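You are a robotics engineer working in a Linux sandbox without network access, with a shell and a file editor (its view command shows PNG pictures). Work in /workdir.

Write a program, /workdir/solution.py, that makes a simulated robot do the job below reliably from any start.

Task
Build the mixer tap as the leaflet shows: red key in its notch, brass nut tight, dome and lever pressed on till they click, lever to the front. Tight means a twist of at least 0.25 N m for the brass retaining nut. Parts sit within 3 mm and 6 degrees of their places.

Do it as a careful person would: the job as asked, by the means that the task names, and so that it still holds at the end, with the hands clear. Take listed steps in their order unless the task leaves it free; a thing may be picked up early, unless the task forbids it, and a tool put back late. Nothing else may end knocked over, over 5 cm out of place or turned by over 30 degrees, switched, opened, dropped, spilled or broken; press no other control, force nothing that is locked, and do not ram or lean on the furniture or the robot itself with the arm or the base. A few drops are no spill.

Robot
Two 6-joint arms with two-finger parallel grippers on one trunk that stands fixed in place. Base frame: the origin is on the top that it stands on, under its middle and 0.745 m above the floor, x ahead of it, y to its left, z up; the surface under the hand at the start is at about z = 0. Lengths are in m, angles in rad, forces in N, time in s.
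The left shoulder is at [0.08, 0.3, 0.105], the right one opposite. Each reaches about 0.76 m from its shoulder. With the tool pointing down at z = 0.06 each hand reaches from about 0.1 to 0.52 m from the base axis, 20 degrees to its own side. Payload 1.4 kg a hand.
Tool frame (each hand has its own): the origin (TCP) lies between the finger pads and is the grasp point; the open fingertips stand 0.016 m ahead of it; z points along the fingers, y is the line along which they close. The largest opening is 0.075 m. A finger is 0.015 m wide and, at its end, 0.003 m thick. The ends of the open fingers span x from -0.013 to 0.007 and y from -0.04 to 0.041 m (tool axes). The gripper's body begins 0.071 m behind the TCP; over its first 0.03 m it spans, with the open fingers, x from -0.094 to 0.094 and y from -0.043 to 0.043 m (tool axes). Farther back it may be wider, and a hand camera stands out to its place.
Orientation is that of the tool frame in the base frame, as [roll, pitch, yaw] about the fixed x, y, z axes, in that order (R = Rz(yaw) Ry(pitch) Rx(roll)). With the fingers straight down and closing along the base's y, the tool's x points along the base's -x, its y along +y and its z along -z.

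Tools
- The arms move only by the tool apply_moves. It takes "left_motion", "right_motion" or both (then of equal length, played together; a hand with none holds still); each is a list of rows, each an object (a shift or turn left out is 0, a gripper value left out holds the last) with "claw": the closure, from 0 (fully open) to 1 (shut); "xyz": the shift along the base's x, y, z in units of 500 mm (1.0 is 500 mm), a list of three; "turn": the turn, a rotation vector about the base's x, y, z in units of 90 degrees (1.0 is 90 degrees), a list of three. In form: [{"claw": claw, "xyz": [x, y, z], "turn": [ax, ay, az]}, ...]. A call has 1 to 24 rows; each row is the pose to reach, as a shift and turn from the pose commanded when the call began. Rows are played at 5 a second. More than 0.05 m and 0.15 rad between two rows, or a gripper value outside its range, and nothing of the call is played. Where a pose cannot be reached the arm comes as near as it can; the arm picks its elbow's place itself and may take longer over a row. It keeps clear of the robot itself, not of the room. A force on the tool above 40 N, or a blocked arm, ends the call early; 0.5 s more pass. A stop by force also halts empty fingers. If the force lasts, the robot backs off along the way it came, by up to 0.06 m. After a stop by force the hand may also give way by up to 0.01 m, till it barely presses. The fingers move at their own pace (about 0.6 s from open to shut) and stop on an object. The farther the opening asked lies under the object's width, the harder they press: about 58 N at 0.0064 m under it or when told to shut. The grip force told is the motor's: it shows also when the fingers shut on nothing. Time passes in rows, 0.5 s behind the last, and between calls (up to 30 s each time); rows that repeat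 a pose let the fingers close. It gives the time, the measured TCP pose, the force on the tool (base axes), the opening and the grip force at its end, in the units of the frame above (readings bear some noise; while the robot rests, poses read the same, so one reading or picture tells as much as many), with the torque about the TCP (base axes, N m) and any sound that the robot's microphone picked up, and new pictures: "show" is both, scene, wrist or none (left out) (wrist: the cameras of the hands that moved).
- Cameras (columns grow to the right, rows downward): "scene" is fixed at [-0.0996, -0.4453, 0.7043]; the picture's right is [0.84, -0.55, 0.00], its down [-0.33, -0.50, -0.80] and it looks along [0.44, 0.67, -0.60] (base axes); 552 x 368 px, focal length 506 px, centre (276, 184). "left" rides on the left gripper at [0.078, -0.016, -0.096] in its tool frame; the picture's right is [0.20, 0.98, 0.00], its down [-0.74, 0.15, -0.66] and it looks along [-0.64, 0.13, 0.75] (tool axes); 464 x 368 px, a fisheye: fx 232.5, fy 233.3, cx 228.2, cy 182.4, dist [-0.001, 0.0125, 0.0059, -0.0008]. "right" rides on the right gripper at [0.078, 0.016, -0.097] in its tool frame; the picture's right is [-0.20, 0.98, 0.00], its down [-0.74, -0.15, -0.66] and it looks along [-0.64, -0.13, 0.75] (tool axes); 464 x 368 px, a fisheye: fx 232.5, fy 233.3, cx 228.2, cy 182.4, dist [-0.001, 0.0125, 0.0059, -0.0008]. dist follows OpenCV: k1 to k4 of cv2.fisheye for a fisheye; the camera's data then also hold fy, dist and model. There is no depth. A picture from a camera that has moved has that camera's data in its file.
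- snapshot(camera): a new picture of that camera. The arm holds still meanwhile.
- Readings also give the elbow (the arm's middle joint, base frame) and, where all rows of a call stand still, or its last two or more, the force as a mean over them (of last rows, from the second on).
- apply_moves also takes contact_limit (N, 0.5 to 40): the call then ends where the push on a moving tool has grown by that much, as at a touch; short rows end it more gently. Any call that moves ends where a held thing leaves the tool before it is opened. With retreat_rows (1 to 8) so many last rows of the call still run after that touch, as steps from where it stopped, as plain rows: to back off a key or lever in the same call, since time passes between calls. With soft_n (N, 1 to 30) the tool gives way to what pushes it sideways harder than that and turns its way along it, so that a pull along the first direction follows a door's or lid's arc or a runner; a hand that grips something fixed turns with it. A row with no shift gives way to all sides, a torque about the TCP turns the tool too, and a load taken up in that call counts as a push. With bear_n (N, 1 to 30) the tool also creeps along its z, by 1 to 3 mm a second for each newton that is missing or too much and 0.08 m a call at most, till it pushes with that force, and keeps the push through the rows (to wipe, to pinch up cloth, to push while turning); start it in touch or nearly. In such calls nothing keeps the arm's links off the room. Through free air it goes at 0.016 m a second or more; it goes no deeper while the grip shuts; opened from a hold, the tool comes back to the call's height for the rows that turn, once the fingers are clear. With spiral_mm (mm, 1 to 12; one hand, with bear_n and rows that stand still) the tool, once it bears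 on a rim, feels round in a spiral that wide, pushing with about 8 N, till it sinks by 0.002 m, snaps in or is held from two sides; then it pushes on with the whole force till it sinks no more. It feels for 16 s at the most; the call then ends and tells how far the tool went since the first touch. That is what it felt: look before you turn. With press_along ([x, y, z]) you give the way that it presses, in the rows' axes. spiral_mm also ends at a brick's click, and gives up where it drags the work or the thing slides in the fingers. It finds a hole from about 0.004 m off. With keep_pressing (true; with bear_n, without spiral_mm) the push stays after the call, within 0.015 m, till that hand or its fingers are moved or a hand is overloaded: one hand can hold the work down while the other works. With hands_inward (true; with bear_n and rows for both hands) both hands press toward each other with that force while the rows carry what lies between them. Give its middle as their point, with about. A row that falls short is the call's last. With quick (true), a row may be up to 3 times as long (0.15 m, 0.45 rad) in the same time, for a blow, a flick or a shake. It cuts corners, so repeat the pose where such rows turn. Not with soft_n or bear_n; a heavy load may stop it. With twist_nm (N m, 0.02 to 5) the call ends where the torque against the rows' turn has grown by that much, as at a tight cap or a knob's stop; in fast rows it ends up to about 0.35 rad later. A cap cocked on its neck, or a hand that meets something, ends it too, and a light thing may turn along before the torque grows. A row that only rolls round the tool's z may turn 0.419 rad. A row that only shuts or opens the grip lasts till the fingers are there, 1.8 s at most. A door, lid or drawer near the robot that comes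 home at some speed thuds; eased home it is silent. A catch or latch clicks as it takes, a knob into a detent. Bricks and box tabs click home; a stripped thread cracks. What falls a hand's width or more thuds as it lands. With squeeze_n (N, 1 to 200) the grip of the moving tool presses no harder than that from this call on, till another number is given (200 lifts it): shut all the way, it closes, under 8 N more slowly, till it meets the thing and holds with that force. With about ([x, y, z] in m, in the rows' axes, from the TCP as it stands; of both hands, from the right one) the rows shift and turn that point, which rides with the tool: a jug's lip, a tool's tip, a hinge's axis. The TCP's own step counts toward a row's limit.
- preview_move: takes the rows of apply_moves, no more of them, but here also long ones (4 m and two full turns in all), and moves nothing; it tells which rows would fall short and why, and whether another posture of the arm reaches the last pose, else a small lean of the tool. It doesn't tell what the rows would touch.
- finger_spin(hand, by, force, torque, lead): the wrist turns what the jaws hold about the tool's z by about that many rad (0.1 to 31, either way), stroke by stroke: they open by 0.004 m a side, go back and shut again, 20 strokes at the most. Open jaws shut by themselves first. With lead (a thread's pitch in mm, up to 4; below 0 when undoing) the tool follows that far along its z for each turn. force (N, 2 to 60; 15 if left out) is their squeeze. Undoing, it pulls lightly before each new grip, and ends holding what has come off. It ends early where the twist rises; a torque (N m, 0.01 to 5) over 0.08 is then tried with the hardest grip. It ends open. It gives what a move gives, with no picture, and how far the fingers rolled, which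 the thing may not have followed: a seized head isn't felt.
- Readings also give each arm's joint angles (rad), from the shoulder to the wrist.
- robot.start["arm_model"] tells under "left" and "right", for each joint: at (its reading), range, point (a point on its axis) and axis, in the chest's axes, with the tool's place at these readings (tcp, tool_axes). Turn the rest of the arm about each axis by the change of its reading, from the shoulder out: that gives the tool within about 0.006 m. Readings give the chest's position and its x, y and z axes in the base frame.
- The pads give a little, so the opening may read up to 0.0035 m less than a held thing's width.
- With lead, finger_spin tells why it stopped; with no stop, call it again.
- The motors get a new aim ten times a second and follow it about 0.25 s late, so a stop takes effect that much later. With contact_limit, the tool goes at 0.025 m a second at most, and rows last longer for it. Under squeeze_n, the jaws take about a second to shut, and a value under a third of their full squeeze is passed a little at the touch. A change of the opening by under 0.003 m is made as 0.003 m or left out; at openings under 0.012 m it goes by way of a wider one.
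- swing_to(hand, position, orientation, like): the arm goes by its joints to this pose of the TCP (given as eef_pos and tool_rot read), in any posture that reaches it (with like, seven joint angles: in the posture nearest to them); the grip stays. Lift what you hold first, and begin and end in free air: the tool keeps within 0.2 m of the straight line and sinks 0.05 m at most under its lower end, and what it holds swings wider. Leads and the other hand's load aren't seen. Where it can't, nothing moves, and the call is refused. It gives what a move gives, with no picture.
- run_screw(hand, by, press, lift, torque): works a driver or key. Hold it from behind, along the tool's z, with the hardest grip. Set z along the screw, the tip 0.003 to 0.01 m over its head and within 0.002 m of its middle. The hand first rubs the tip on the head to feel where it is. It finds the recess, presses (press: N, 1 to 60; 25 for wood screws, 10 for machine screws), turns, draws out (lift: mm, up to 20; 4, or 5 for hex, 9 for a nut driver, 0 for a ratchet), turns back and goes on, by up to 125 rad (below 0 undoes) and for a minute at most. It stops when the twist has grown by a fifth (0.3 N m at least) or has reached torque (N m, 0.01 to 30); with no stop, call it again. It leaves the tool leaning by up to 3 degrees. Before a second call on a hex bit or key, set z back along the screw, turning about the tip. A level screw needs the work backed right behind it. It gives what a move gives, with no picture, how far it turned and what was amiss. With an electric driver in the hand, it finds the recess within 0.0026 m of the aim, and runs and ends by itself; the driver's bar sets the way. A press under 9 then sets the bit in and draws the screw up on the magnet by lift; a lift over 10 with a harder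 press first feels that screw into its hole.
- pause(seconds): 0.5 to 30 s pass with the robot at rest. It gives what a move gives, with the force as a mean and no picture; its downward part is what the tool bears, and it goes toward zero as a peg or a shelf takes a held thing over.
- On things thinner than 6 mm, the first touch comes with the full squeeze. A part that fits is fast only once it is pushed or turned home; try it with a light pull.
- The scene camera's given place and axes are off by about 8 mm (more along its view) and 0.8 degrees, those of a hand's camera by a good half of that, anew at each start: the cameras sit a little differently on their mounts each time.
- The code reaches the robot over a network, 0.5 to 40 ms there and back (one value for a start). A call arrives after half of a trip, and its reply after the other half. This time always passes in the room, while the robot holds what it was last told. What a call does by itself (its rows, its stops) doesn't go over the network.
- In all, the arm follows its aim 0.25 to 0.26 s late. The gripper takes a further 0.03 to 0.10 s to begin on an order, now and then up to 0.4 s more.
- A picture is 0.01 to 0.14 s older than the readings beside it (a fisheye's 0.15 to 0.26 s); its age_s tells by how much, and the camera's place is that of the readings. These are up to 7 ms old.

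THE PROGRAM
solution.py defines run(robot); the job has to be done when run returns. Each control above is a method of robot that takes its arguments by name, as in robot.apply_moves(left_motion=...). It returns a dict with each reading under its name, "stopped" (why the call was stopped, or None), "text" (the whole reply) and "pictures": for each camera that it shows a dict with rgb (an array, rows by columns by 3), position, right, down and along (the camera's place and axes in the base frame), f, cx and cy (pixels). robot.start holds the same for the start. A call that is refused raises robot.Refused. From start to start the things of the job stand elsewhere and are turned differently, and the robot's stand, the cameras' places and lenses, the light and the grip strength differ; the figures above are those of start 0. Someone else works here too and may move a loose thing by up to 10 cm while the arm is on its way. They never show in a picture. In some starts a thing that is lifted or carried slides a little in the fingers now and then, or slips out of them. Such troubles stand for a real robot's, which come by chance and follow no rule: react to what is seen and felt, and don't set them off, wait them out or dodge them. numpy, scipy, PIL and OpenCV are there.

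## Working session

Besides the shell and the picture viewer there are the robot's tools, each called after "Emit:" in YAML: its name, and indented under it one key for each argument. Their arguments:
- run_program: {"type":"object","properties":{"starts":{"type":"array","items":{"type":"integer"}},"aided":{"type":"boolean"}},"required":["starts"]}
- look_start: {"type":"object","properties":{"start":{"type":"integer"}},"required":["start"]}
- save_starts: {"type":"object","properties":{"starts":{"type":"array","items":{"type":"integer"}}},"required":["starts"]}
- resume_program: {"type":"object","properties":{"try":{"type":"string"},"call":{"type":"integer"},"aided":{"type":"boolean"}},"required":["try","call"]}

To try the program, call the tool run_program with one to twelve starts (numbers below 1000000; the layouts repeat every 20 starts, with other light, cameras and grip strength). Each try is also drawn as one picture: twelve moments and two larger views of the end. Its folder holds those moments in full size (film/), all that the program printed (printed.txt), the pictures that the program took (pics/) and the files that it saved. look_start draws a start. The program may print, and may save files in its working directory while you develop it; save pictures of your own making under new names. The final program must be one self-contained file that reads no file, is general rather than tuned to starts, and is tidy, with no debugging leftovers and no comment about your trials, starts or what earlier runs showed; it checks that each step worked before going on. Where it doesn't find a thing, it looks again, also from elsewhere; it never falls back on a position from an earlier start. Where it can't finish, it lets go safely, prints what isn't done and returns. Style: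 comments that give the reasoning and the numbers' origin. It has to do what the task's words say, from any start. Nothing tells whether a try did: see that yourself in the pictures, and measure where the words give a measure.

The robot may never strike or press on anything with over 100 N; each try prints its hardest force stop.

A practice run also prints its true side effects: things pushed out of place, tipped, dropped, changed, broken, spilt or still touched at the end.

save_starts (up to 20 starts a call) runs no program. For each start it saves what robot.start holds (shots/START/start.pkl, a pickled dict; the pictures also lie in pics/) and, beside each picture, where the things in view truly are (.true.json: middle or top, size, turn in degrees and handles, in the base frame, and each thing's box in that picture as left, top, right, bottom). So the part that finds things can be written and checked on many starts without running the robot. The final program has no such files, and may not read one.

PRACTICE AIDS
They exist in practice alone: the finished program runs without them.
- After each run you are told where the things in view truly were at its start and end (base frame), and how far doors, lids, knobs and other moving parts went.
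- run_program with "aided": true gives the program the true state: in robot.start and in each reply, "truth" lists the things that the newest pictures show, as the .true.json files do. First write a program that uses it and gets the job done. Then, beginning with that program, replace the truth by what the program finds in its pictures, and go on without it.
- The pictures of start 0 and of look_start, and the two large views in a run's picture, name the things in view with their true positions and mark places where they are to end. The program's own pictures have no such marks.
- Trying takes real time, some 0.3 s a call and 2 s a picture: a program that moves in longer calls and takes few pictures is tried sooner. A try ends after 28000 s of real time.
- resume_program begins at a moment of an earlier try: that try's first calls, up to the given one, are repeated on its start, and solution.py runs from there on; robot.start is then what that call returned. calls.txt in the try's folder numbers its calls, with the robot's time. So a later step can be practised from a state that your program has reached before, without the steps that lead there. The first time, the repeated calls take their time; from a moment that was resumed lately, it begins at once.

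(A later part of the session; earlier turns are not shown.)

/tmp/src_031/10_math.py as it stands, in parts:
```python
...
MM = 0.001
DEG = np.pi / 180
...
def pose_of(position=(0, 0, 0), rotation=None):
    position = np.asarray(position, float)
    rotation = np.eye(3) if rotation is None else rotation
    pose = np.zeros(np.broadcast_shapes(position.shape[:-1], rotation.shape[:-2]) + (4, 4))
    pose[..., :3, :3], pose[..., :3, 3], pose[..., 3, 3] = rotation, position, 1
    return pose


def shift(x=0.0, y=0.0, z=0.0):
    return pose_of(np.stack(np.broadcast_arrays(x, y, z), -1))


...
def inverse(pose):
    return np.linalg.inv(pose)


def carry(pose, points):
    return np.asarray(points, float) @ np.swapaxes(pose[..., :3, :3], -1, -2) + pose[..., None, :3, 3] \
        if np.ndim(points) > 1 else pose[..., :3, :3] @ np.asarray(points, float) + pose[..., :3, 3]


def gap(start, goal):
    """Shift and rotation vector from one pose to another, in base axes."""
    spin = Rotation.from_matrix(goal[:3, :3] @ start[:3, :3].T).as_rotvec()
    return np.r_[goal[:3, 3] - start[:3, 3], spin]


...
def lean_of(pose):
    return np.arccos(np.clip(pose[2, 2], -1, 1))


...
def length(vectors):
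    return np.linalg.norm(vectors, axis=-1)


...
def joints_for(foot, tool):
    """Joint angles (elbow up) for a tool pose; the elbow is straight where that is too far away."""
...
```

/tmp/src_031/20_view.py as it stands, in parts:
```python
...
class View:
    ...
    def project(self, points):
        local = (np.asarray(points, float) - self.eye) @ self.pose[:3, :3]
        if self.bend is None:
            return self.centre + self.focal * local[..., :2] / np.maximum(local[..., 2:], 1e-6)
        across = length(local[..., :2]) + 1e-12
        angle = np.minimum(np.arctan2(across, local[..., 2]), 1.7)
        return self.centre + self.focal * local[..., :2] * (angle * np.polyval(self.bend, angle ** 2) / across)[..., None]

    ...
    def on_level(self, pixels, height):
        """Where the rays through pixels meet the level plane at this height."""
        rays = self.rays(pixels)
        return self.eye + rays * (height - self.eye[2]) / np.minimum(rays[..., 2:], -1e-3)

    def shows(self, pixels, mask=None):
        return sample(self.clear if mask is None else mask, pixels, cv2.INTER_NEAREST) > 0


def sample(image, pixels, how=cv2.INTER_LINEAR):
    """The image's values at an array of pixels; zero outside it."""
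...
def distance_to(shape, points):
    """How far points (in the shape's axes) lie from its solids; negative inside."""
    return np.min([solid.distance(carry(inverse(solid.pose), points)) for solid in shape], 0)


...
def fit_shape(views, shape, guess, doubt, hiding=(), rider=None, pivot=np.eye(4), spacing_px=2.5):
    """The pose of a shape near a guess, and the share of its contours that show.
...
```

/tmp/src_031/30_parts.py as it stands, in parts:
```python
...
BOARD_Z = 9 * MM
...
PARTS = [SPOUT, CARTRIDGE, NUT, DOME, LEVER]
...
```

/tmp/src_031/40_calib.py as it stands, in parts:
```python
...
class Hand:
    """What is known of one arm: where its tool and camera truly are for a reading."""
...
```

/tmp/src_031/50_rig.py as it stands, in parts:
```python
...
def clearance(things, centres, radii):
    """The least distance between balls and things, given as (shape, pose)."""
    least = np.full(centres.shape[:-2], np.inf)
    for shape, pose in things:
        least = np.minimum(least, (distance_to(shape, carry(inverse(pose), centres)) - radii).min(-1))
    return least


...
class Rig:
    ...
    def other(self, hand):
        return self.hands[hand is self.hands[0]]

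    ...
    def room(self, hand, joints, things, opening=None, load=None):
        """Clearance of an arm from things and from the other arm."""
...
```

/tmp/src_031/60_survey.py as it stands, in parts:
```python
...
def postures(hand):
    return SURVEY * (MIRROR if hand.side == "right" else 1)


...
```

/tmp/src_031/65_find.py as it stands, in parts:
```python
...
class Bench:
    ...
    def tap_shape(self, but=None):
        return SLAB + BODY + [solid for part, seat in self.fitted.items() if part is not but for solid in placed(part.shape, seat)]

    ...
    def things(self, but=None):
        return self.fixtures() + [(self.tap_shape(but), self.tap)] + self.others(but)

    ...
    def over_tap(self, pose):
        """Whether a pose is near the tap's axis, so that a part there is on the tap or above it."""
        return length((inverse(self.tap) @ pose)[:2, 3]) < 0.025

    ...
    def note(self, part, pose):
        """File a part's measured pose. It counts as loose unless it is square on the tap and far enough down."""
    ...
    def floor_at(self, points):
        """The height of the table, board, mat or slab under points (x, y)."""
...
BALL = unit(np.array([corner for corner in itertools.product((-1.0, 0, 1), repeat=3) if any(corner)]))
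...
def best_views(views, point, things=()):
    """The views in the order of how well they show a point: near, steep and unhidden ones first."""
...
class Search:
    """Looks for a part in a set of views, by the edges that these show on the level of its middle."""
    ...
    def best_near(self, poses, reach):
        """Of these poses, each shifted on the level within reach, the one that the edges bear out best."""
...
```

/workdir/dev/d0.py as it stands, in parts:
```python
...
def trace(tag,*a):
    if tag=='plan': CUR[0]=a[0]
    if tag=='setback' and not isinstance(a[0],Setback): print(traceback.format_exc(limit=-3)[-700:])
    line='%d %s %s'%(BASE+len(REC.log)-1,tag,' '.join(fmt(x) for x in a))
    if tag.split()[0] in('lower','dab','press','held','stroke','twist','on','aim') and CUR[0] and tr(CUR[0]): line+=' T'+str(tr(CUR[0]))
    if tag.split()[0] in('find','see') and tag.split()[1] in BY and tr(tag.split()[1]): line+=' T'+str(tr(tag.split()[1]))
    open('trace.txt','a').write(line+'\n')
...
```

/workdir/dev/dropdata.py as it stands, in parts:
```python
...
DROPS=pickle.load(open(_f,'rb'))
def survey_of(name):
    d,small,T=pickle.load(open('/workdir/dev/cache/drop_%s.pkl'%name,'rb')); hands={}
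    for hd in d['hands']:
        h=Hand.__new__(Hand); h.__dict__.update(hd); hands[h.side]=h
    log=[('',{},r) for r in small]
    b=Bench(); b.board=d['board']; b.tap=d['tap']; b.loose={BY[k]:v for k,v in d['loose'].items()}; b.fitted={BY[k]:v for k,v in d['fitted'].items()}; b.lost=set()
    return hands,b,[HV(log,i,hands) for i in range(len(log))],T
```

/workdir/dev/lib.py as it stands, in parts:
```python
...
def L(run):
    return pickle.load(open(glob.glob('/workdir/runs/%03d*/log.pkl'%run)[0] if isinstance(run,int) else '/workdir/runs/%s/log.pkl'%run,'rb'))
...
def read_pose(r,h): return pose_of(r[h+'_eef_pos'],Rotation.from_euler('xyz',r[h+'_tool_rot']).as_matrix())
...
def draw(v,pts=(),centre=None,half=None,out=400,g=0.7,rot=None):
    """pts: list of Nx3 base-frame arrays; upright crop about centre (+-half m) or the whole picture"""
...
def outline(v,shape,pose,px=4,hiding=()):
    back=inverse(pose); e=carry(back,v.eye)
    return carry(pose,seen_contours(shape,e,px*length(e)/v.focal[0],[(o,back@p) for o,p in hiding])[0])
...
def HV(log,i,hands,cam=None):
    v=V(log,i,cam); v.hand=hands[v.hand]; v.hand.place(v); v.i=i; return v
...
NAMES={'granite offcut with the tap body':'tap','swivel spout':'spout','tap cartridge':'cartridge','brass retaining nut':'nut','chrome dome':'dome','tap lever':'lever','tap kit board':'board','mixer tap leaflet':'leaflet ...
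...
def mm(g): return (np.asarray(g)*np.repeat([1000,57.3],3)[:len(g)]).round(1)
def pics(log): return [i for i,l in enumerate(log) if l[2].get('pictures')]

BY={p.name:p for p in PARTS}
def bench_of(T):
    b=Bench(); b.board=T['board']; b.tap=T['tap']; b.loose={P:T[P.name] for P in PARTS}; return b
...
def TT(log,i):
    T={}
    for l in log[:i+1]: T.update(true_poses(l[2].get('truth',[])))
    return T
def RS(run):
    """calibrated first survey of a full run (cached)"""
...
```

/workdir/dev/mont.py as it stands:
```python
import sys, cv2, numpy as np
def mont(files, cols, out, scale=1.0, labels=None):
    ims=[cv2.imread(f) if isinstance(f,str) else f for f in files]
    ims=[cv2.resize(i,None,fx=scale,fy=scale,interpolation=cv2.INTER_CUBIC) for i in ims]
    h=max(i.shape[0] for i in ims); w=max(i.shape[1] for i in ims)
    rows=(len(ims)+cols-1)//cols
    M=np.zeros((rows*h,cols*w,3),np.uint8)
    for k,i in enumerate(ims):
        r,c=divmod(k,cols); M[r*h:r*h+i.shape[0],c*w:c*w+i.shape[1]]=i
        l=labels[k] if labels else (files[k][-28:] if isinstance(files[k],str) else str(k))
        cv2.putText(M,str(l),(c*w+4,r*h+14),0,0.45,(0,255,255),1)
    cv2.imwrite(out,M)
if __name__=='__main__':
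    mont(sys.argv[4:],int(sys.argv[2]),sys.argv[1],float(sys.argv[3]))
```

```bash
cd /workdir; cat > dev/falldata.py <<'E'
"""FALLS: (name, partname); fall(name) -> hands, bench, views, earlier views, earlier loose, truth"""
exec(open('/workdir/dev/dropdata.py').read())
def natural(run,pn):
    """first survey and the survey after the last drop of a full run"""
    f='/workdir/dev/cache/fall_%s.pkl'%run
    if not os.path.exists(f):
        log=L(run); hands,_,_,_=RS(run); tl=[l.split() for l in open('/workdir/runs/%s/trace.txt'%run)]
        n=[int(l[0]) for l in tl if l[1]=='!!' and 'left the tool' in ' '.join(l)][-1]
        idx=[]
        for i in pics(log):
            if i>n:
                side=list(log[i][2]['pictures'])[0]; q=joints_for(hands[side].foot,read_pose(log[i][2],side))
                if np.abs(postures(hands[side])-q).max(1).min()<0.12: idx.append(i)
        idx=idx[:12]; first=pics(log)[1:13]; T={}
        for i in idx: T.update({NAMES.get(t['name']):t for t in log[i][2]['truth']})
        pickle.dump(({k:h.__dict__ for k,h in hands.items()},[log[i] for i in first],[log[i] for i in idx],TT(log,first[-1]),TT(log,idx[-1]),T),open(f,'wb'))
    hd,a,b,T0,T1,T=pickle.load(open(f,'rb')); hands={}
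    for k in hd: h=Hand.__new__(Hand); h.__dict__.update(hd[k]); hands[k]=h
    bench=bench_of({**T0,**T1}); bench.lost=set(); del bench.loose[BY[pn]]
    for P in list(bench.loose):
        if bench.over_tap(bench.loose[P]): bench.note(P,bench.loose[P])
    return hands,bench,[HV(b,i,hands) for i in range(len(b))],[HV(a,i,hands) for i in range(len(a))],{P:T0[P.name] for P in PARTS},T[pn]
FALLS=[(n,p) for n,_,p in DROPS]+[('031_start20','spout'),('031_start27','cartridge'),('027_start0','spout')]
def fall(name):
    pn=dict(FALLS)[name]
    if not name.startswith('029'): return natural(name,pn)
    prev=[p for n,p,_ in DROPS if n==name][0]
    hands,bench,views,T=survey_of(name); _,b0,before,T0=survey_of(prev)
    for v in before: v.hand=hands[v.hand.side]
    bench.loose.pop(BY[pn],None)
    return hands,bench,views,before,dict(b0.loose),T.get(pn)
E
cat > /tmp/l.py <<'E'
exec(open('/workdir/dev/lib.py').read()); exec(open('/workdir/dev/falldata.py').read())
ims=[];lab=[]
for name,pn in sorted(FALLS,key=lambda d:d[1]):
    hands,bench,views,before,old,t=fall(name)
    if t is None or t['tilt']<8 or pn=='spout' and t['tilt']<30: continue
    c=np.array(t['centre'])
    for v in best_views(views,c,[(bench.tap_shape(),bench.tap)])[:2]:
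        ims.append(draw(v,centre=c,half=.12 if pn=='spout' else .06,out=200)); lab.append(name[4:]+' %d'%t['tilt'])
mont(ims,8,'/workdir/viz/a.png',labels=lab)
E
OMP_NUM_THREADS=1 python3 /tmp/l.py
```

```text
(no output)
```

View /workdir/viz/a.png

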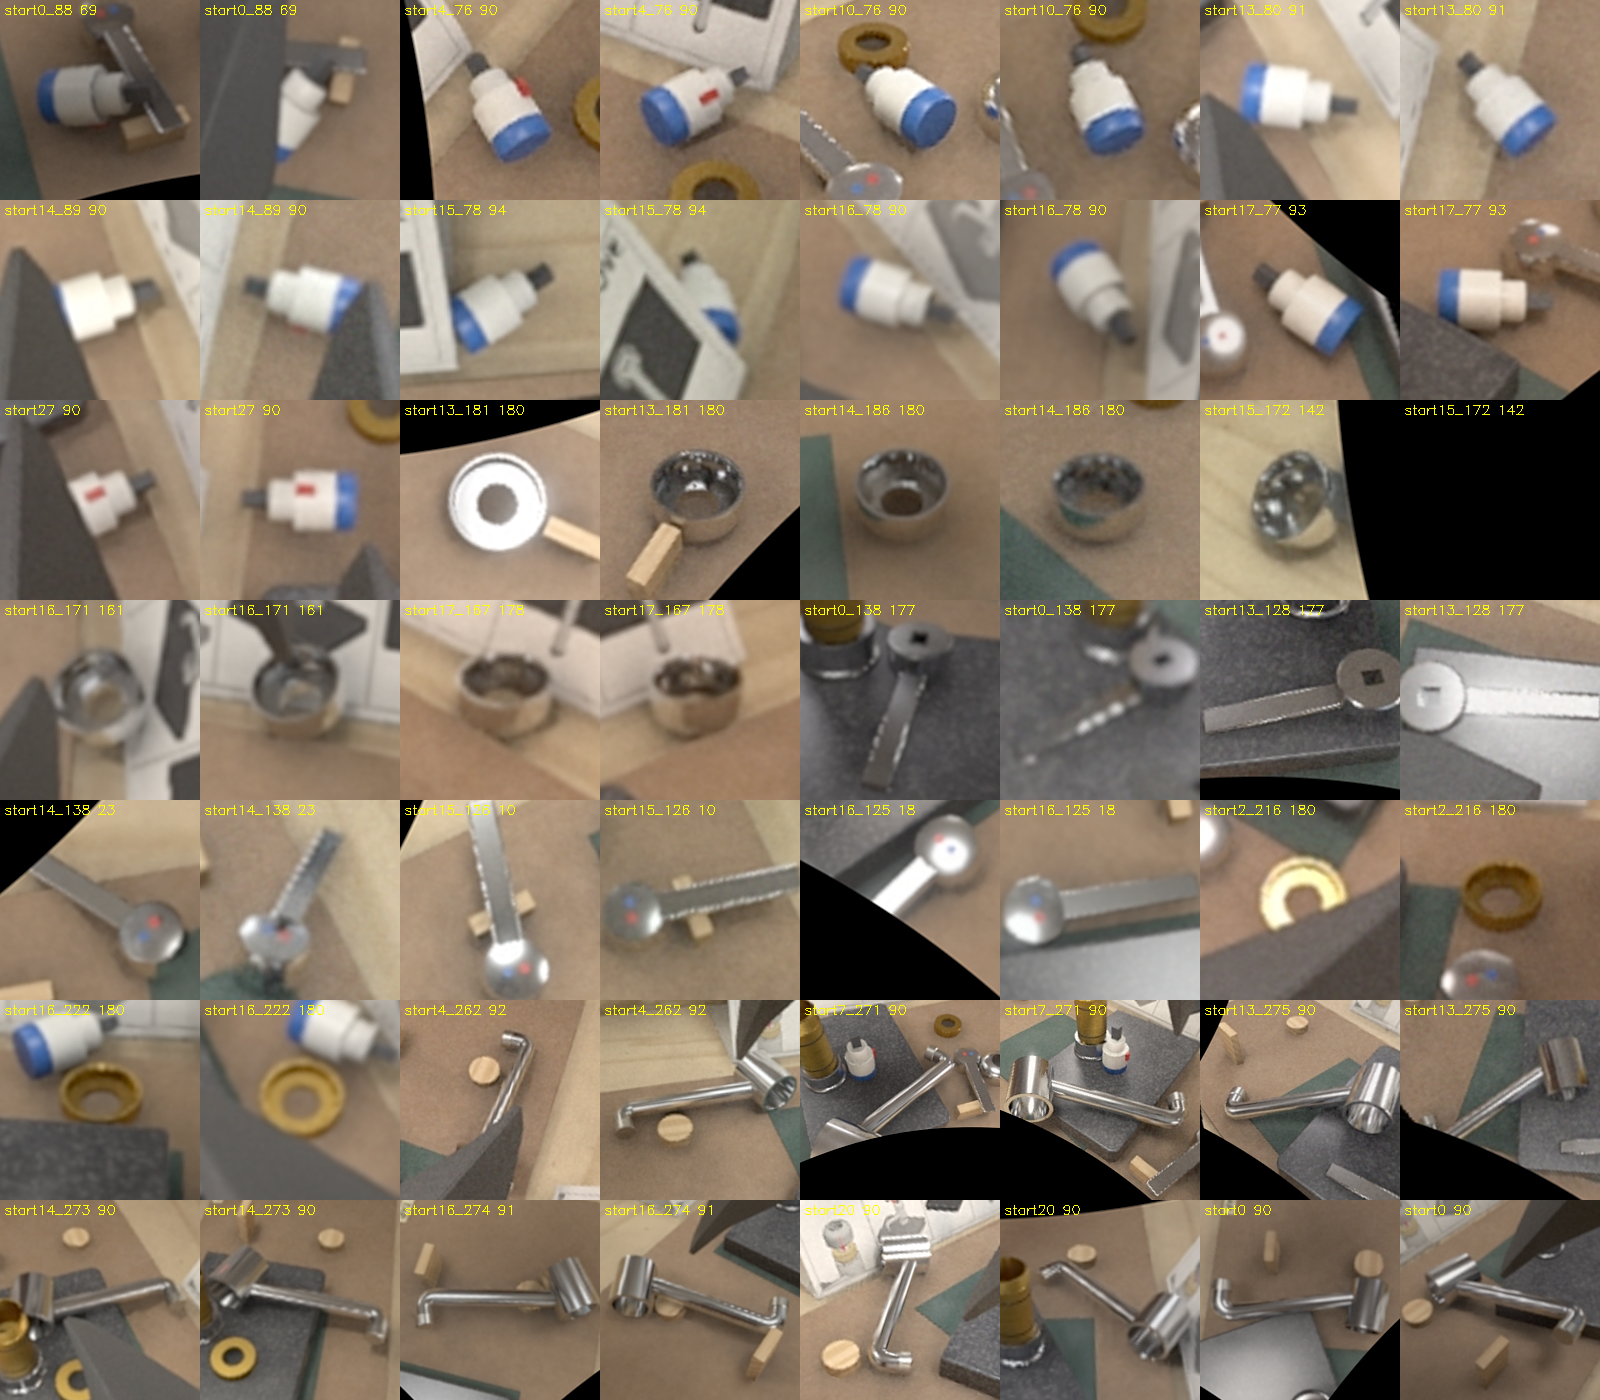

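```bash
cd /workdir; cat > dev/chg.py <<'E'
def covered(view, things):
    """The pixels in which things, given as balls (centres, radii), show."""
    mask = np.zeros_like(view.in_frame)
    for centre, radius in things:
        rim = np.clip(view.project(centre + radius * BALL), -1e4, 1e4)
        cv2.fillConvexPoly(mask, cv2.convexHull(rim.astype(np.int32)), 1)
    return mask

def changes(view, before):
    """Where a view differs from an earlier one from the same posture (0 to 1), and where both show the scene."""
    pixels = before.project(view.on_level(np.moveaxis(np.indices(view.clear.shape)[::-1], 0, -1), BOARD_Z))
    both = view.shows(np.moveaxis(np.indices(view.clear.shape)[::-1], 0, -1)) & before.shows(pixels)
    new, old = (np.log(cv2.GaussianBlur(rgb.astype(np.float32), (0, 0), 0.8) + 20) for rgb in (view.rgb, sample(before.rgb, pixels)))
    old += np.median((new - old)[both], 0)
    near = np.ones((3, 3), np.uint8)
    beyond = np.maximum(np.maximum(new - cv2.dilate(old, near), cv2.erode(old, near) - new), 0)
    tint = new - old
    tint = length(tint - tint.mean(-1, keepdims=True))
    return beyond.max(-1), tint, both
E
cat > /tmp/l.py <<'E'
exec(open('/workdir/dev/lib.py').read()); exec(open('/workdir/dev/falldata.py').read()); exec(open('/workdir/dev/chg.py').read())
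ims=[];lab=[]
for name in ['029_start0_88','029_start14_186','029_start16_171','029_start0_138','029_start2_216','029_start13_275','031_start20','031_start27']:
    hands,bench,views,before,old,t=fall(name); c=np.array(t['centre'])
    for v in best_views(views,c,[(bench.tap_shape(),bench.tap)])[1:3]:
        b=min(before,key=lambda o:length(gap(o.pose,v.pose)*[1,1,1,.3,.3,.3])); a,ti,both=changes(v,b)
        print(name,mm(gap(b.pose,v.pose)))
        im=np.dstack([both*40,np.clip(a/0.2,0,1)*255*both,np.clip(ti/0.15,0,1)*255*both]).astype(np.uint8)
        cv2.circle(im,tuple(v.project(c).astype(int).tolist()),40,(255,255,255),1)
        ims.append(im); lab.append(name)
mont(ims,4,'/workdir/viz/a.png',labels=lab,scale=0.9)
E
OMP_NUM_THREADS=1 python3 /tmp/l.py
```

```text
029_start0_88 [ 4.7  0.   1.3  0.3  0.5 -0.3]
029_start0_88 [-1.8 -0.8  1.9  0.2  0.3 -0. ]
029_start14_186 [ 0.   1.6 -0.6  0.5 -0.2  0.4]
029_start14_186 [-0.2  0.7 -0.8  0.2 -0.4  0. ]
029_start16_171 [-3.6 -1.6 -1.5  0.5  0.1  0.2]
029_start16_171 [ 0.5  4.   0.5  0.2  0.1 -0.3]
029_start0_138 [-3.5 -1.5  3.8 -0.4 -0.6 -0.1]
029_start0_138 [ 1.8 -3.2 -0.6 -0.2  0.1  0.2]
029_start2_216 [ 4.6 -7.2  0.8 -0.  -0.   0.2]
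029_start2_216 [ 3.3  3.1 -0.2  0.3  0.4 -0. ]
029_start13_275 [ 2.9  5.5 -1.4 -0.1 -0.2  0.2]
029_start13_275 [-4.5 -1.5  5.2  0.1 -0.4 -0.4]
031_start20 [-0.6  1.1  1.2 -0.  -0.3 -0. ]
031_start20 [ 0.9 -1.7 -0.4 -0.1  0.4 -0.2]
031_start27 [ 3.2 -1.2 -0.6  0.3  0.5  0.2]
031_start27 [-3.1 -0.1  0.5  0.1 -0.6 -0.1]
```

View /workdir/viz/a.png

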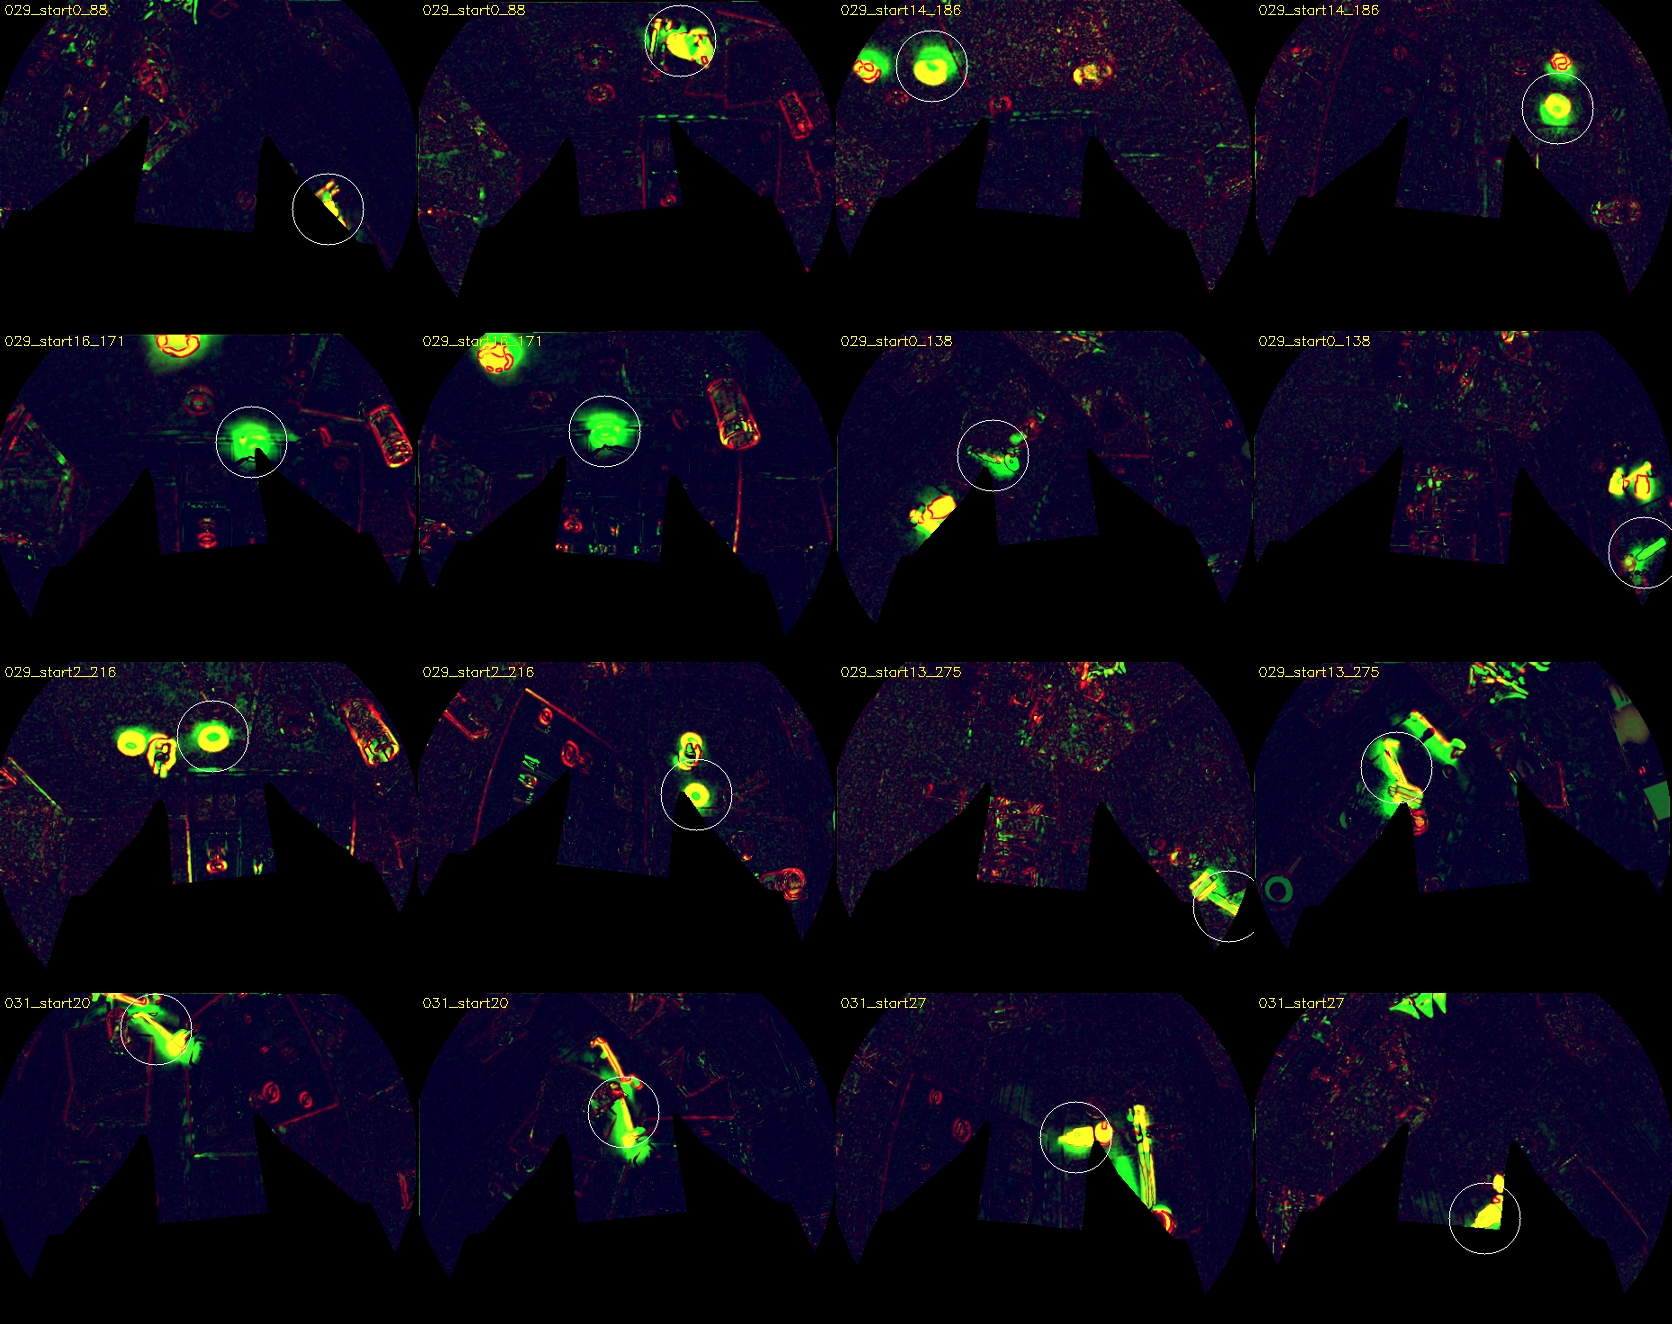

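```bash
cd /workdir; cat > dev/chg.py <<'E'
def changes(view, before):
    """How much a view differs from an earlier one from the same posture (0 to 1), and where both show the room."""
    own = np.moveaxis(np.indices(view.clear.shape)[::-1], 0, -1)
    pixels = before.project(view.on_level(own, BOARD_Z))
    both = view.shows(own) & before.shows(pixels)
    new, old = (np.log(cv2.GaussianBlur(rgb.astype(np.float32), (0, 0), 0.8) + 20) for rgb in (view.rgb, sample(before.rgb, pixels)))
    # The exposure differs, and edges may lie a pixel apart.
    old += np.median((new - old)[both], 0)
    beyond = np.maximum(new - cv2.dilate(old, None), cv2.erode(old, None) - new).max(-1)
    change = np.clip(cv2.morphologyEx(beyond, cv2.MORPH_CLOSE, None) / 0.12 - 0.3, 0, 1)
    return np.dstack([change * both, both])


@functools.lru_cache(None)
def skin_of(part):
    """Points spread over a part's surface."""
    low, high = (part.bulk[:, :3] - part.bulk[:, 3:]).min(0), (part.bulk[:, :3] + part.bulk[:, 3:]).max(0)
    points = np.random.default_rng(0).uniform(low, high, (30000, 3))
    points = points[np.abs(distance_to(part.shape, points)) < 0.7 * MM]
    chosen = [0]
    for _ in range(90):
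        chosen.append(length(points[:, None] - points[chosen]).min(1).argmax())
    return points[chosen]


class Newness:
    """For each cell of the space over the table, in what share of the views it shows something that was not there at first."""

    CELL, CORNER, SIZE = 5 * MM, np.array([0.05, -0.7, 0.002]), (130, 280, 22)

    def __init__(self, bench, views, first, were):
        self.grid = self.CORNER + np.moveaxis(np.indices(self.SIZE), 0, -1) * self.CELL
        self.floor = bench.floor_at(self.grid[:, :, 0, :2])
        sums = np.zeros(self.SIZE + (2,)) + (0.2, 1)
        for view in views:
            for before in first:
                if length(gap(before.pose, view.pose)) < 0.06:
                    sums += sample(changes(view, before), view.project(self.grid)) * np.minimum(0.4 / length(self.grid - view.eye), 1)[..., None] ** 2
                    break
        self.share = sums[..., 0] / sums[..., 1]
        self.share[self.grid[..., 2] < self.floor[..., None] - self.CELL] = 0
        some = self.share > 0.2
        points = self.grid[some][:, None]
        self.share[some] *= np.where(clearance(were, points, 0) < 6 * MM, 0.7, 1) * (clearance(bench.things()[2:], points, 0) > 0)

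    def cells(self, points):
        return tuple(np.moveaxis(np.clip(np.rint((points - self.CORNER) / self.CELL), 0, np.array(self.SIZE) - 1).astype(int), -1, 0))

    def rest(self, part, poses):
        """Poses let down till the part touches the floor, and how new the space is that it takes up there."""
        points = carry(poses, skin_of(part))
        lift = shift(z=(self.floor[self.cells(points)[:2]] - points[..., 2]).max(1))
        points += lift[:, None, :3, 3]
        high = points[..., 2].mean(1) - self.floor[self.cells(points)[:2]].mean(1)
        return lift @ poses, self.share[self.cells(points)].mean(1) - HIGH * high

    def guesses(self, part, count):
        rng = np.random.default_rng(0)
        skin = skin_of(part)
        weights = self.share.ravel() ** 8
        middle = shift(*skin.mean(0))
        size = length(skin - skin.mean(0)).max()
        found = []
        for _ in range(5):
            spots = self.grid.reshape(-1, 3)[rng.choice(len(weights), 10000, p=weights / weights.sum())]
            poses, scores = self.rest(part, pose_of(spots, Rotation.random(len(spots), rng).as_matrix()) @ pose_of(-skin[rng.integers(len(skin), size=len(spots))]))
            found.append(poses[np.argsort(-scores)[:count // 5]])
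        poses, scores = self.rest(part, np.vstack(found))
        for step in np.geomspace(8 * MM, 2 * MM, STEPS):
            nudges = pose_of(rng.normal(size=(len(poses), 3)) * step, Rotation.from_rotvec(rng.normal(size=(len(poses), 3)) * step / size).as_matrix())
            trials, new = self.rest(part, poses @ middle @ nudges @ inverse(middle))
            poses[new > scores], scores = trials[new > scores], np.maximum(new, scores)
        order = np.argsort(-scores)
        return poses[order], scores[order]
HIGH=3; STEPS=60
MID={'spout':(0,-.081,.0455),'lever':(0,-.0405,.0158),'cartridge':(0,-.0015,.0337),'nut':(0,0,.007),'dome':(0,0,.0142)}
def err(pn,pose,t): return length(carry(pose,MID[pn])-t['centre'])/MM, np.degrees(lean_of(pose))-t['tilt']
def fallen(t,pn): return t is not None and t['tilt']>=8 and not(pn=='spout' and t['tilt']<30)
E
cat > /tmp/l.py <<'E'
exec(open('/workdir/dev/lib.py').read()); exec(open('/workdir/dev/falldata.py').read()); exec(open('/workdir/dev/chg.py').read())
ims=[];lab=[]
for name,pn in sorted(FALLS,key=lambda d:d[1]):
    hands,bench,views,before,old,t=fall(name)
    if not fallen(t,pn): continue
    t0=time.time(); N=Newness(bench,views,before,[(p.shape,q) for p,q in old.items()]); t1=time.time()
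    poses,scores=N.guesses(BY[pn],500); E=np.array([err(pn,p,t) for p in poses]); ok=(E[:,0]<10)&(np.abs(E[:,1])<15)
    print('%-16s %-9s tilt %3d  best %.2f err %s  ok %d first %s  (%.1f %.1f s)'%(name,pn,t['tilt'],scores[0],E[0].round(),ok.sum(),np.flatnonzero(ok)[:1],t1-t0,time.time()-t1),flush=True)
    im=cv2.applyColorMap((N.share[:,:,3:].max(2)*255).astype(np.uint8),cv2.COLORMAP_JET); c=N.cells(np.array(t['centre'])); cv2.circle(im,(int(c[1]),int(c[0])),12,(255,255,255),1)
    ims.append(im); lab.append(name[4:]+pn[:3])
mont(ims,5,'/workdir/viz/a.png',labels=lab,scale=1.15)
E
OMP_NUM_THREADS=1 python3 /tmp/l.py
```

```text
029_start0_88    cartridge tilt  69  best 0.69 err [12. 30.]  ok 43 first [89]  (1.3 0.9 s)
029_start4_76    cartridge tilt  90  best 0.78 err [ 5. 12.]  ok 264 first [0]  (1.3 0.7 s)
029_start10_76   cartridge tilt  90  best 0.78 err [1. 2.]  ok 170 first [0]  (1.3 0.7 s)
029_start13_80   cartridge tilt  91  best 0.78 err [ 9. 17.]  ok 126 first [6]  (1.2 0.7 s)
029_start14_89   cartridge tilt  90  best 0.76 err [4. 4.]  ok 223 first [0]  (1.3 0.7 s)
029_start15_78   cartridge tilt  94  best 0.74 err [ 7. 15.]  ok 176 first [0]  (1.4 0.7 s)
029_start16_78   cartridge tilt  90  best 0.78 err [6. 5.]  ok 147 first [0]  (1.3 0.7 s)
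029_start17_77   cartridge tilt  93  best 0.76 err [ 2. 13.]  ok 117 first [0]  (1.4 0.7 s)
031_start27      cartridge tilt  90  best 0.80 err [ 6. 18.]  ok 122 first [3]  (1.6 0.7 s)
029_start13_181  dome      tilt 180  best 0.82 err [   4. -178.]  ok 186 first [33]  (1.5 1.1 s)
029_start14_186  dome      tilt 180  best 0.78 err [   2. -179.]  ok 247 first [25]  (1.4 0.7 s)
029_start15_172  dome      tilt 142  best 0.62 err [256. -50.]  ok 0 first []  (1.4 0.7 s)
029_start16_171  dome      tilt 161  best 0.78 err [10.  1.]  ok 243 first [0]  (1.4 0.7 s)
029_start17_167  dome      tilt 178  best 0.74 err [4. 1.]  ok 318 first [0]  (1.4 0.7 s)
029_start0_138   lever     tilt 177  best 0.76 err [194.  -1.]  ok 0 first []  (1.4 0.9 s)
029_start13_128  lever     tilt 177  best 0.75 err [ 4. -8.]  ok 15 first [0]  (1.6 0.8 s)
029_start14_138  lever     tilt  23  best 0.78 err [  6. 147.]  ok 48 first [2]  (1.5 0.7 s)
029_start15_126  lever     tilt  10  best 0.61 err [ 16. 164.]  ok 2 first [302]  (1.5 0.7 s)
029_start16_125  lever     tilt  18  best 0.78 err [  4. 154.]  ok 13 first [6]  (1.4 0.7 s)
029_start2_216   nut       tilt 180  best 0.78 err [ 5. -5.]  ok 226 first [0]  (1.4 1.1 s)
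029_start16_222  nut       tilt 180  best 0.81 err [ 5. -2.]  ok 235 first [0]  (1.5 0.7 s)
029_start4_262   spout     tilt  92  best 0.68 err [4. 6.]  ok 51 first [0]  (1.5 0.9 s)
029_start7_271   spout     tilt  90  best 0.73 err [5. 9.]  ok 12 first [0]  (1.5 0.7 s)
029_start13_275  spout     tilt  90  best 0.72 err [ 3. -0.]  ok 19 first [0]  (1.5 0.7 s)
029_start14_273  spout     tilt  90  best 0.59 err [ 4. -4.]  ok 21 first [0]  (1.4 0.7 s)
029_start16_274  spout     tilt  91  best 0.69 err [ 9. -3.]  ok 42 first [0]  (1.4 0.7 s)
031_start20      spout     tilt  90  best 0.68 err [ 4. -9.]  ok 34 first [0]  (1.5 0.7 s)
027_start0       spout     tilt  90  best 0.59 err [ 7. -2.]  ok 16 first [0]  (1.5 0.7 s)
```

View /workdir/viz/a.png

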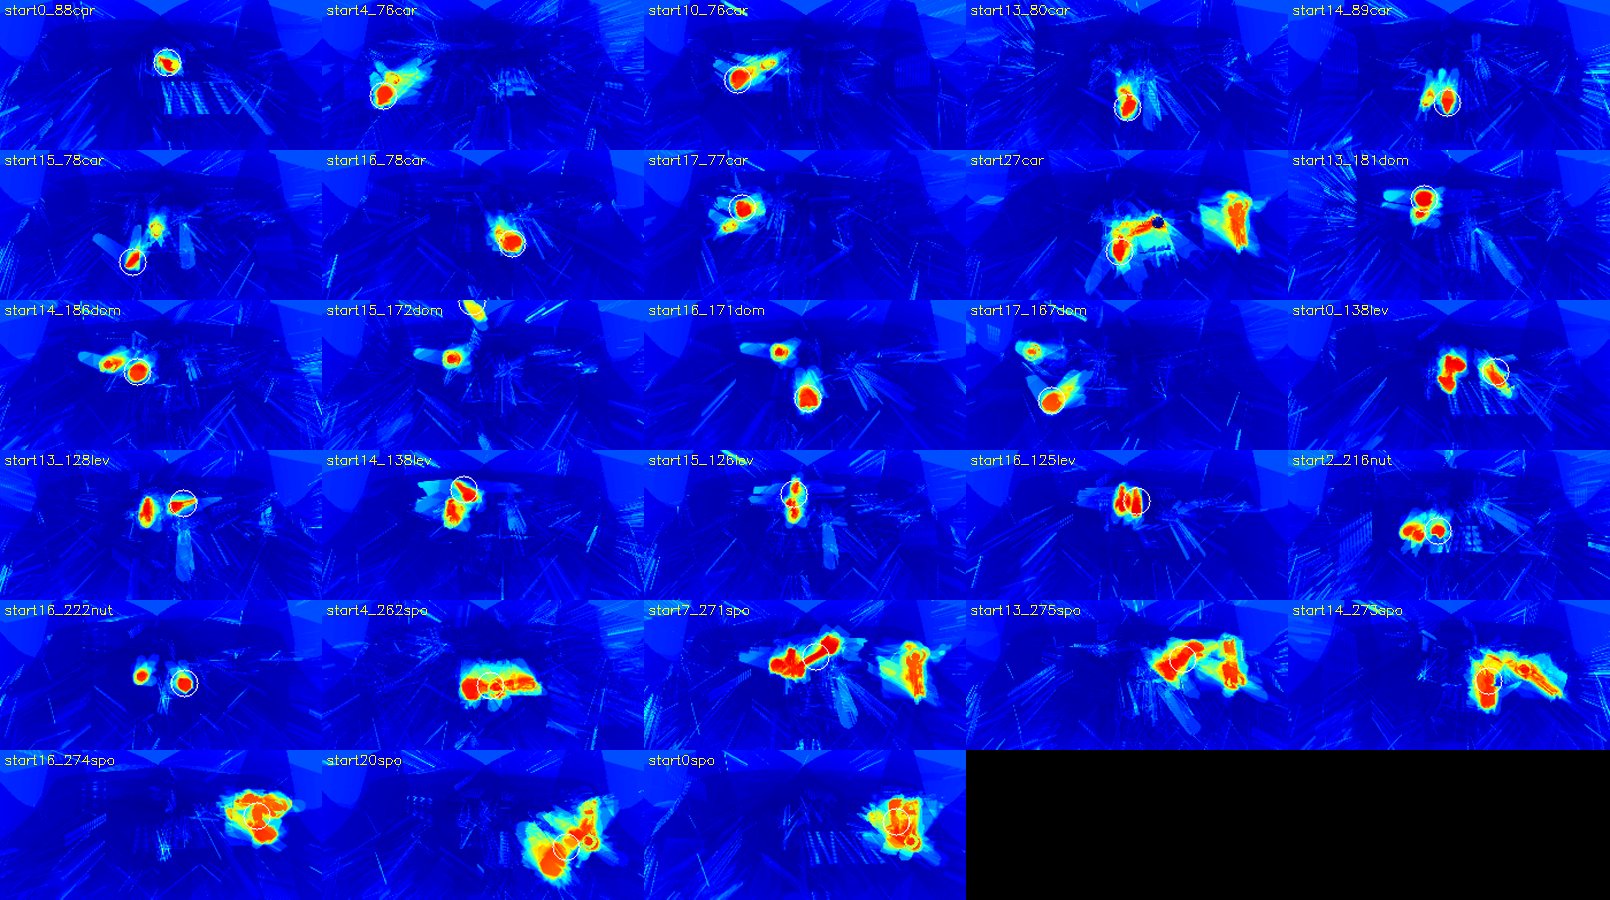

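```bash
cd /workdir; cat >> dev/chg.py <<'E'

def distinct(part, poses, count, apart=0.008):
    """The first so many poses that differ from each other."""
    probes = np.array([(0, 0, 0), (0, 0, 0.03)] + [part.bulk[-1, :3]] * bool(part.limb))
    places, kept = carry(poses, probes), []
    for k in range(len(poses)):
        if len(kept) < count and (length(places[kept] - places[k]).max(-1) > apart).all():
            kept.append(k)
    return kept

def verify2(S, guess, tilt):
    part=S.part
    views = best_views(S.views, carry(guess, skin_of(part).mean(0)), S.tap)[:3]
    size = length(skin_of(part) - skin_of(part).mean(0)).max()
    doubt = [3 * MM, 3 * MM, 3 * MM] + ([6 * DEG,6 * DEG,0] if not part.limb else [4*MM/size,6*DEG,4*MM/size])
    pose, _ = fit_shape(views, part.shape, guess, doubt, S.tap, pivot=shift(*skin_of(part).mean(0)))
    shown = [np.mean([fit_shape([view], shape, pose, [1.5 * MM] * 3 + [0] * 3, S.tap)[1] for view in views])
             for shape in [part.shape] + [part.core] * bool(part.limb)]
    return np.prod(shown) ** (1 / len(shown)), pose
E
sed -i 's/weights = self.share.ravel() \*\* 8/weights = self.share.ravel() ** 6/' dev/chg.py
cat > /tmp/l.py <<'E'
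exec(open('/workdir/dev/lib.py').read()); exec(open('/workdir/dev/falldata.py').read()); exec(open('/workdir/dev/chg.py').read())
ims=[];lab=[]
for name,pn in sorted(FALLS,key=lambda d:d[1])[int(sys.argv[1])::2]:
    hands,bench,views,before,old,t=fall(name); part=BY[pn]
    if not fallen(t,pn): continue
    t0=time.time(); N=Newness(bench,views,before,[(p.shape,q) for p,q in old.items()]); 
    poses,scores=N.guesses(part,1000); k=distinct(part,poses,300,0.004); poses,scores=poses[k],scores[k]; t1=time.time()
    S=Search(bench,views,part); found=[S.best_near(p[None],4) for p in poses]
    votes_=np.array([f[0] for f in found]); order=np.argsort(-(votes_+2*scores)); P=np.array([f[1] for f in found])[order]; t2=time.time()
    k=distinct(part,P,12); res=[verify2(S,p,0)+(j,) for j,p in enumerate(P[k])]; res.sort(key=lambda r:-r[0])
    ok=lambda p:(lambda e:e[0]<6 and abs(e[1])<10)(err(pn,p,t))
    bad=[r[0] for r in res if (lambda e:e[0]>12 or abs(e[1])>25)(err(pn,r[1],t))]
    print('%-16s %-9s tilt %3d  best %.2f #%d err %s %s  bestwrong %.2f hull %.2f (%.1f %.1f %.1f s)'%(name,pn,t['tilt'],res[0][0],res[0][2],np.round(err(pn,res[0][1],t)),'ok ' if ok(res[0][1]) else 'BAD',max(bad+[0]),N.share[N.cells(carry(res[0][1],skin_of(part)))].mean(),t1-t0,t2-t1,time.time()-t2),flush=True)
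    c=np.array(t['centre'])
    for v in best_views(views,c,[(bench.tap_shape(),bench.tap)])[:2]:
        ims.append(draw(v,[outline(v,part.shape,res[0][1])],centre=c,half=.12 if pn=='spout' else .06,out=200)); lab.append(name[4:]+' %d'%t['tilt'])
mont(ims,8,'/workdir/viz/a%s.png'%sys.argv[1],labels=lab)
E
export OMP_NUM_THREADS=1; python3 /tmp/l.py 0 > /tmp/o0 2>&1 & python3 /tmp/l.py 1 > /tmp/o1 2>&1; wait; cat /tmp/o0 /tmp/o1 | sort -k2,2
```

```text
027_start0       spout     tilt  90  best 0.45 #0 err [4. 1.] ok   bestwrong 0.41 hull 0.67 (2.0 1.7 2.7 s)
031_start27      cartridge tilt  90  best 0.59 #0 err [ 4. -4.] ok   bestwrong 0.33 hull 0.84 (2.2 1.6 2.3 s)
031_start20      spout     tilt  90  best 0.53 #4 err [4. 3.] ok   bestwrong 0.46 hull 0.72 (2.3 1.7 2.2 s)
029_start0_88    cartridge tilt  69  best 0.55 #0 err [2. 2.] ok   bestwrong 0.40 hull 0.69 (2.4 2.4 2.3 s)
029_start4_76    cartridge tilt  90  best 0.61 #0 err [ 1. -1.] ok   bestwrong 0.31 hull 0.82 (2.1 1.6 1.8 s)
029_start10_76   cartridge tilt  90  best 0.62 #0 err [ 4. -1.] ok   bestwrong 0.34 hull 0.83 (2.1 1.6 2.0 s)
029_start13_80   cartridge tilt  91  best 0.61 #0 err [ 3. -2.] ok   bestwrong 0.35 hull 0.83 (2.3 2.4 1.7 s)
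029_start14_89   cartridge tilt  90  best 0.54 #0 err [2. 7.] ok   bestwrong 0.37 hull 0.80 (2.6 1.6 2.0 s)
029_start15_78   cartridge tilt  94  best 0.46 #6 err [ 3. -2.] ok   bestwrong 0.32 hull 0.71 (2.0 1.4 1.6 s)
029_start16_78   cartridge tilt  90  best 0.53 #1 err [ 3. -2.] ok   bestwrong 0.39 hull 0.81 (2.3 1.6 1.9 s)
029_start17_77   cartridge tilt  93  best 0.55 #3 err [3. 5.] ok   bestwrong 0.35 hull 0.77 (2.0 1.6 2.2 s)
029_start0_138   lever     tilt 177  best 0.11 #2 err [188. -43.] BAD  bestwrong 0.11 hull 0.74 (2.5 3.4 4.8 s)
029_start2_216   nut       tilt 180  best 0.59 #0 err [ 1. -2.] ok   bestwrong 0.53 hull 0.73 (2.2 1.6 1.0 s)
029_start4_262   spout     tilt  92  best 0.54 #0 err [ 2. -0.] ok   bestwrong 0.33 hull 0.72 (2.0 2.2 2.7 s)
029_start7_271   spout     tilt  90  best 0.60 #1 err [5. 1.] ok   bestwrong 0.30 hull 0.80 (2.1 2.3 3.8 s)
029_start13_181  dome      tilt 180  best 0.52 #0 err [ 2. -2.] ok   bestwrong 0.48 hull 0.85 (2.5 1.7 1.3 s)
029_start14_186  dome      tilt 180  best 0.45 #0 err [ 3. -1.] ok   bestwrong 0.39 hull 0.81 (2.9 2.0 1.4 s)
029_start15_172  dome      tilt 142  best 0.05 #4 err [257. -26.] BAD  bestwrong 0.05 hull 0.63 (2.1 1.6 1.5 s)
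029_start16_171  dome      tilt 161  best 0.38 #9 err [   8. -101.] BAD  bestwrong 0.38 hull 0.78 (2.2 1.5 1.3 s)
029_start17_167  dome      tilt 178  best 0.52 #0 err [ 3. -5.] ok   bestwrong 0.51 hull 0.77 (2.0 1.1 0.3 s)
029_start13_128  lever     tilt 177  best 0.58 #5 err [ 2. -1.] ok   bestwrong 0.41 hull 0.75 (2.2 1.8 5.0 s)
029_start14_138  lever     tilt  23  best 0.53 #0 err [ 3. -1.] ok   bestwrong 0.41 hull 0.81 (2.0 2.8 3.3 s)
029_start15_126  lever     tilt  10  best 0.46 #0 err [ 1. -1.] ok   bestwrong 0.35 hull 0.59 (1.9 1.7 3.8 s)
029_start16_125  lever     tilt  18  best 0.45 #0 err [3. 1.] ok   bestwrong 0.36 hull 0.79 (2.0 2.1 4.2 s)
029_start16_222  nut       tilt 180  best 0.53 #0 err [ 2. -5.] ok   bestwrong 0.50 hull 0.81 (2.3 1.4 1.0 s)
029_start13_275  spout     tilt  90  best 0.53 #6 err [ 4. -0.] ok   bestwrong 0.30 hull 0.78 (2.2 1.9 3.0 s)
029_start14_273  spout     tilt  90  best 0.47 #0 err [ 4. -2.] ok   bestwrong 0.33 hull 0.60 (2.0 2.0 2.1 s)
029_start16_274  spout     tilt  91  best 0.45 #0 err [ 3. -2.] ok   bestwrong 0.38 hull 0.72 (2.0 1.7 2.6 s)
```

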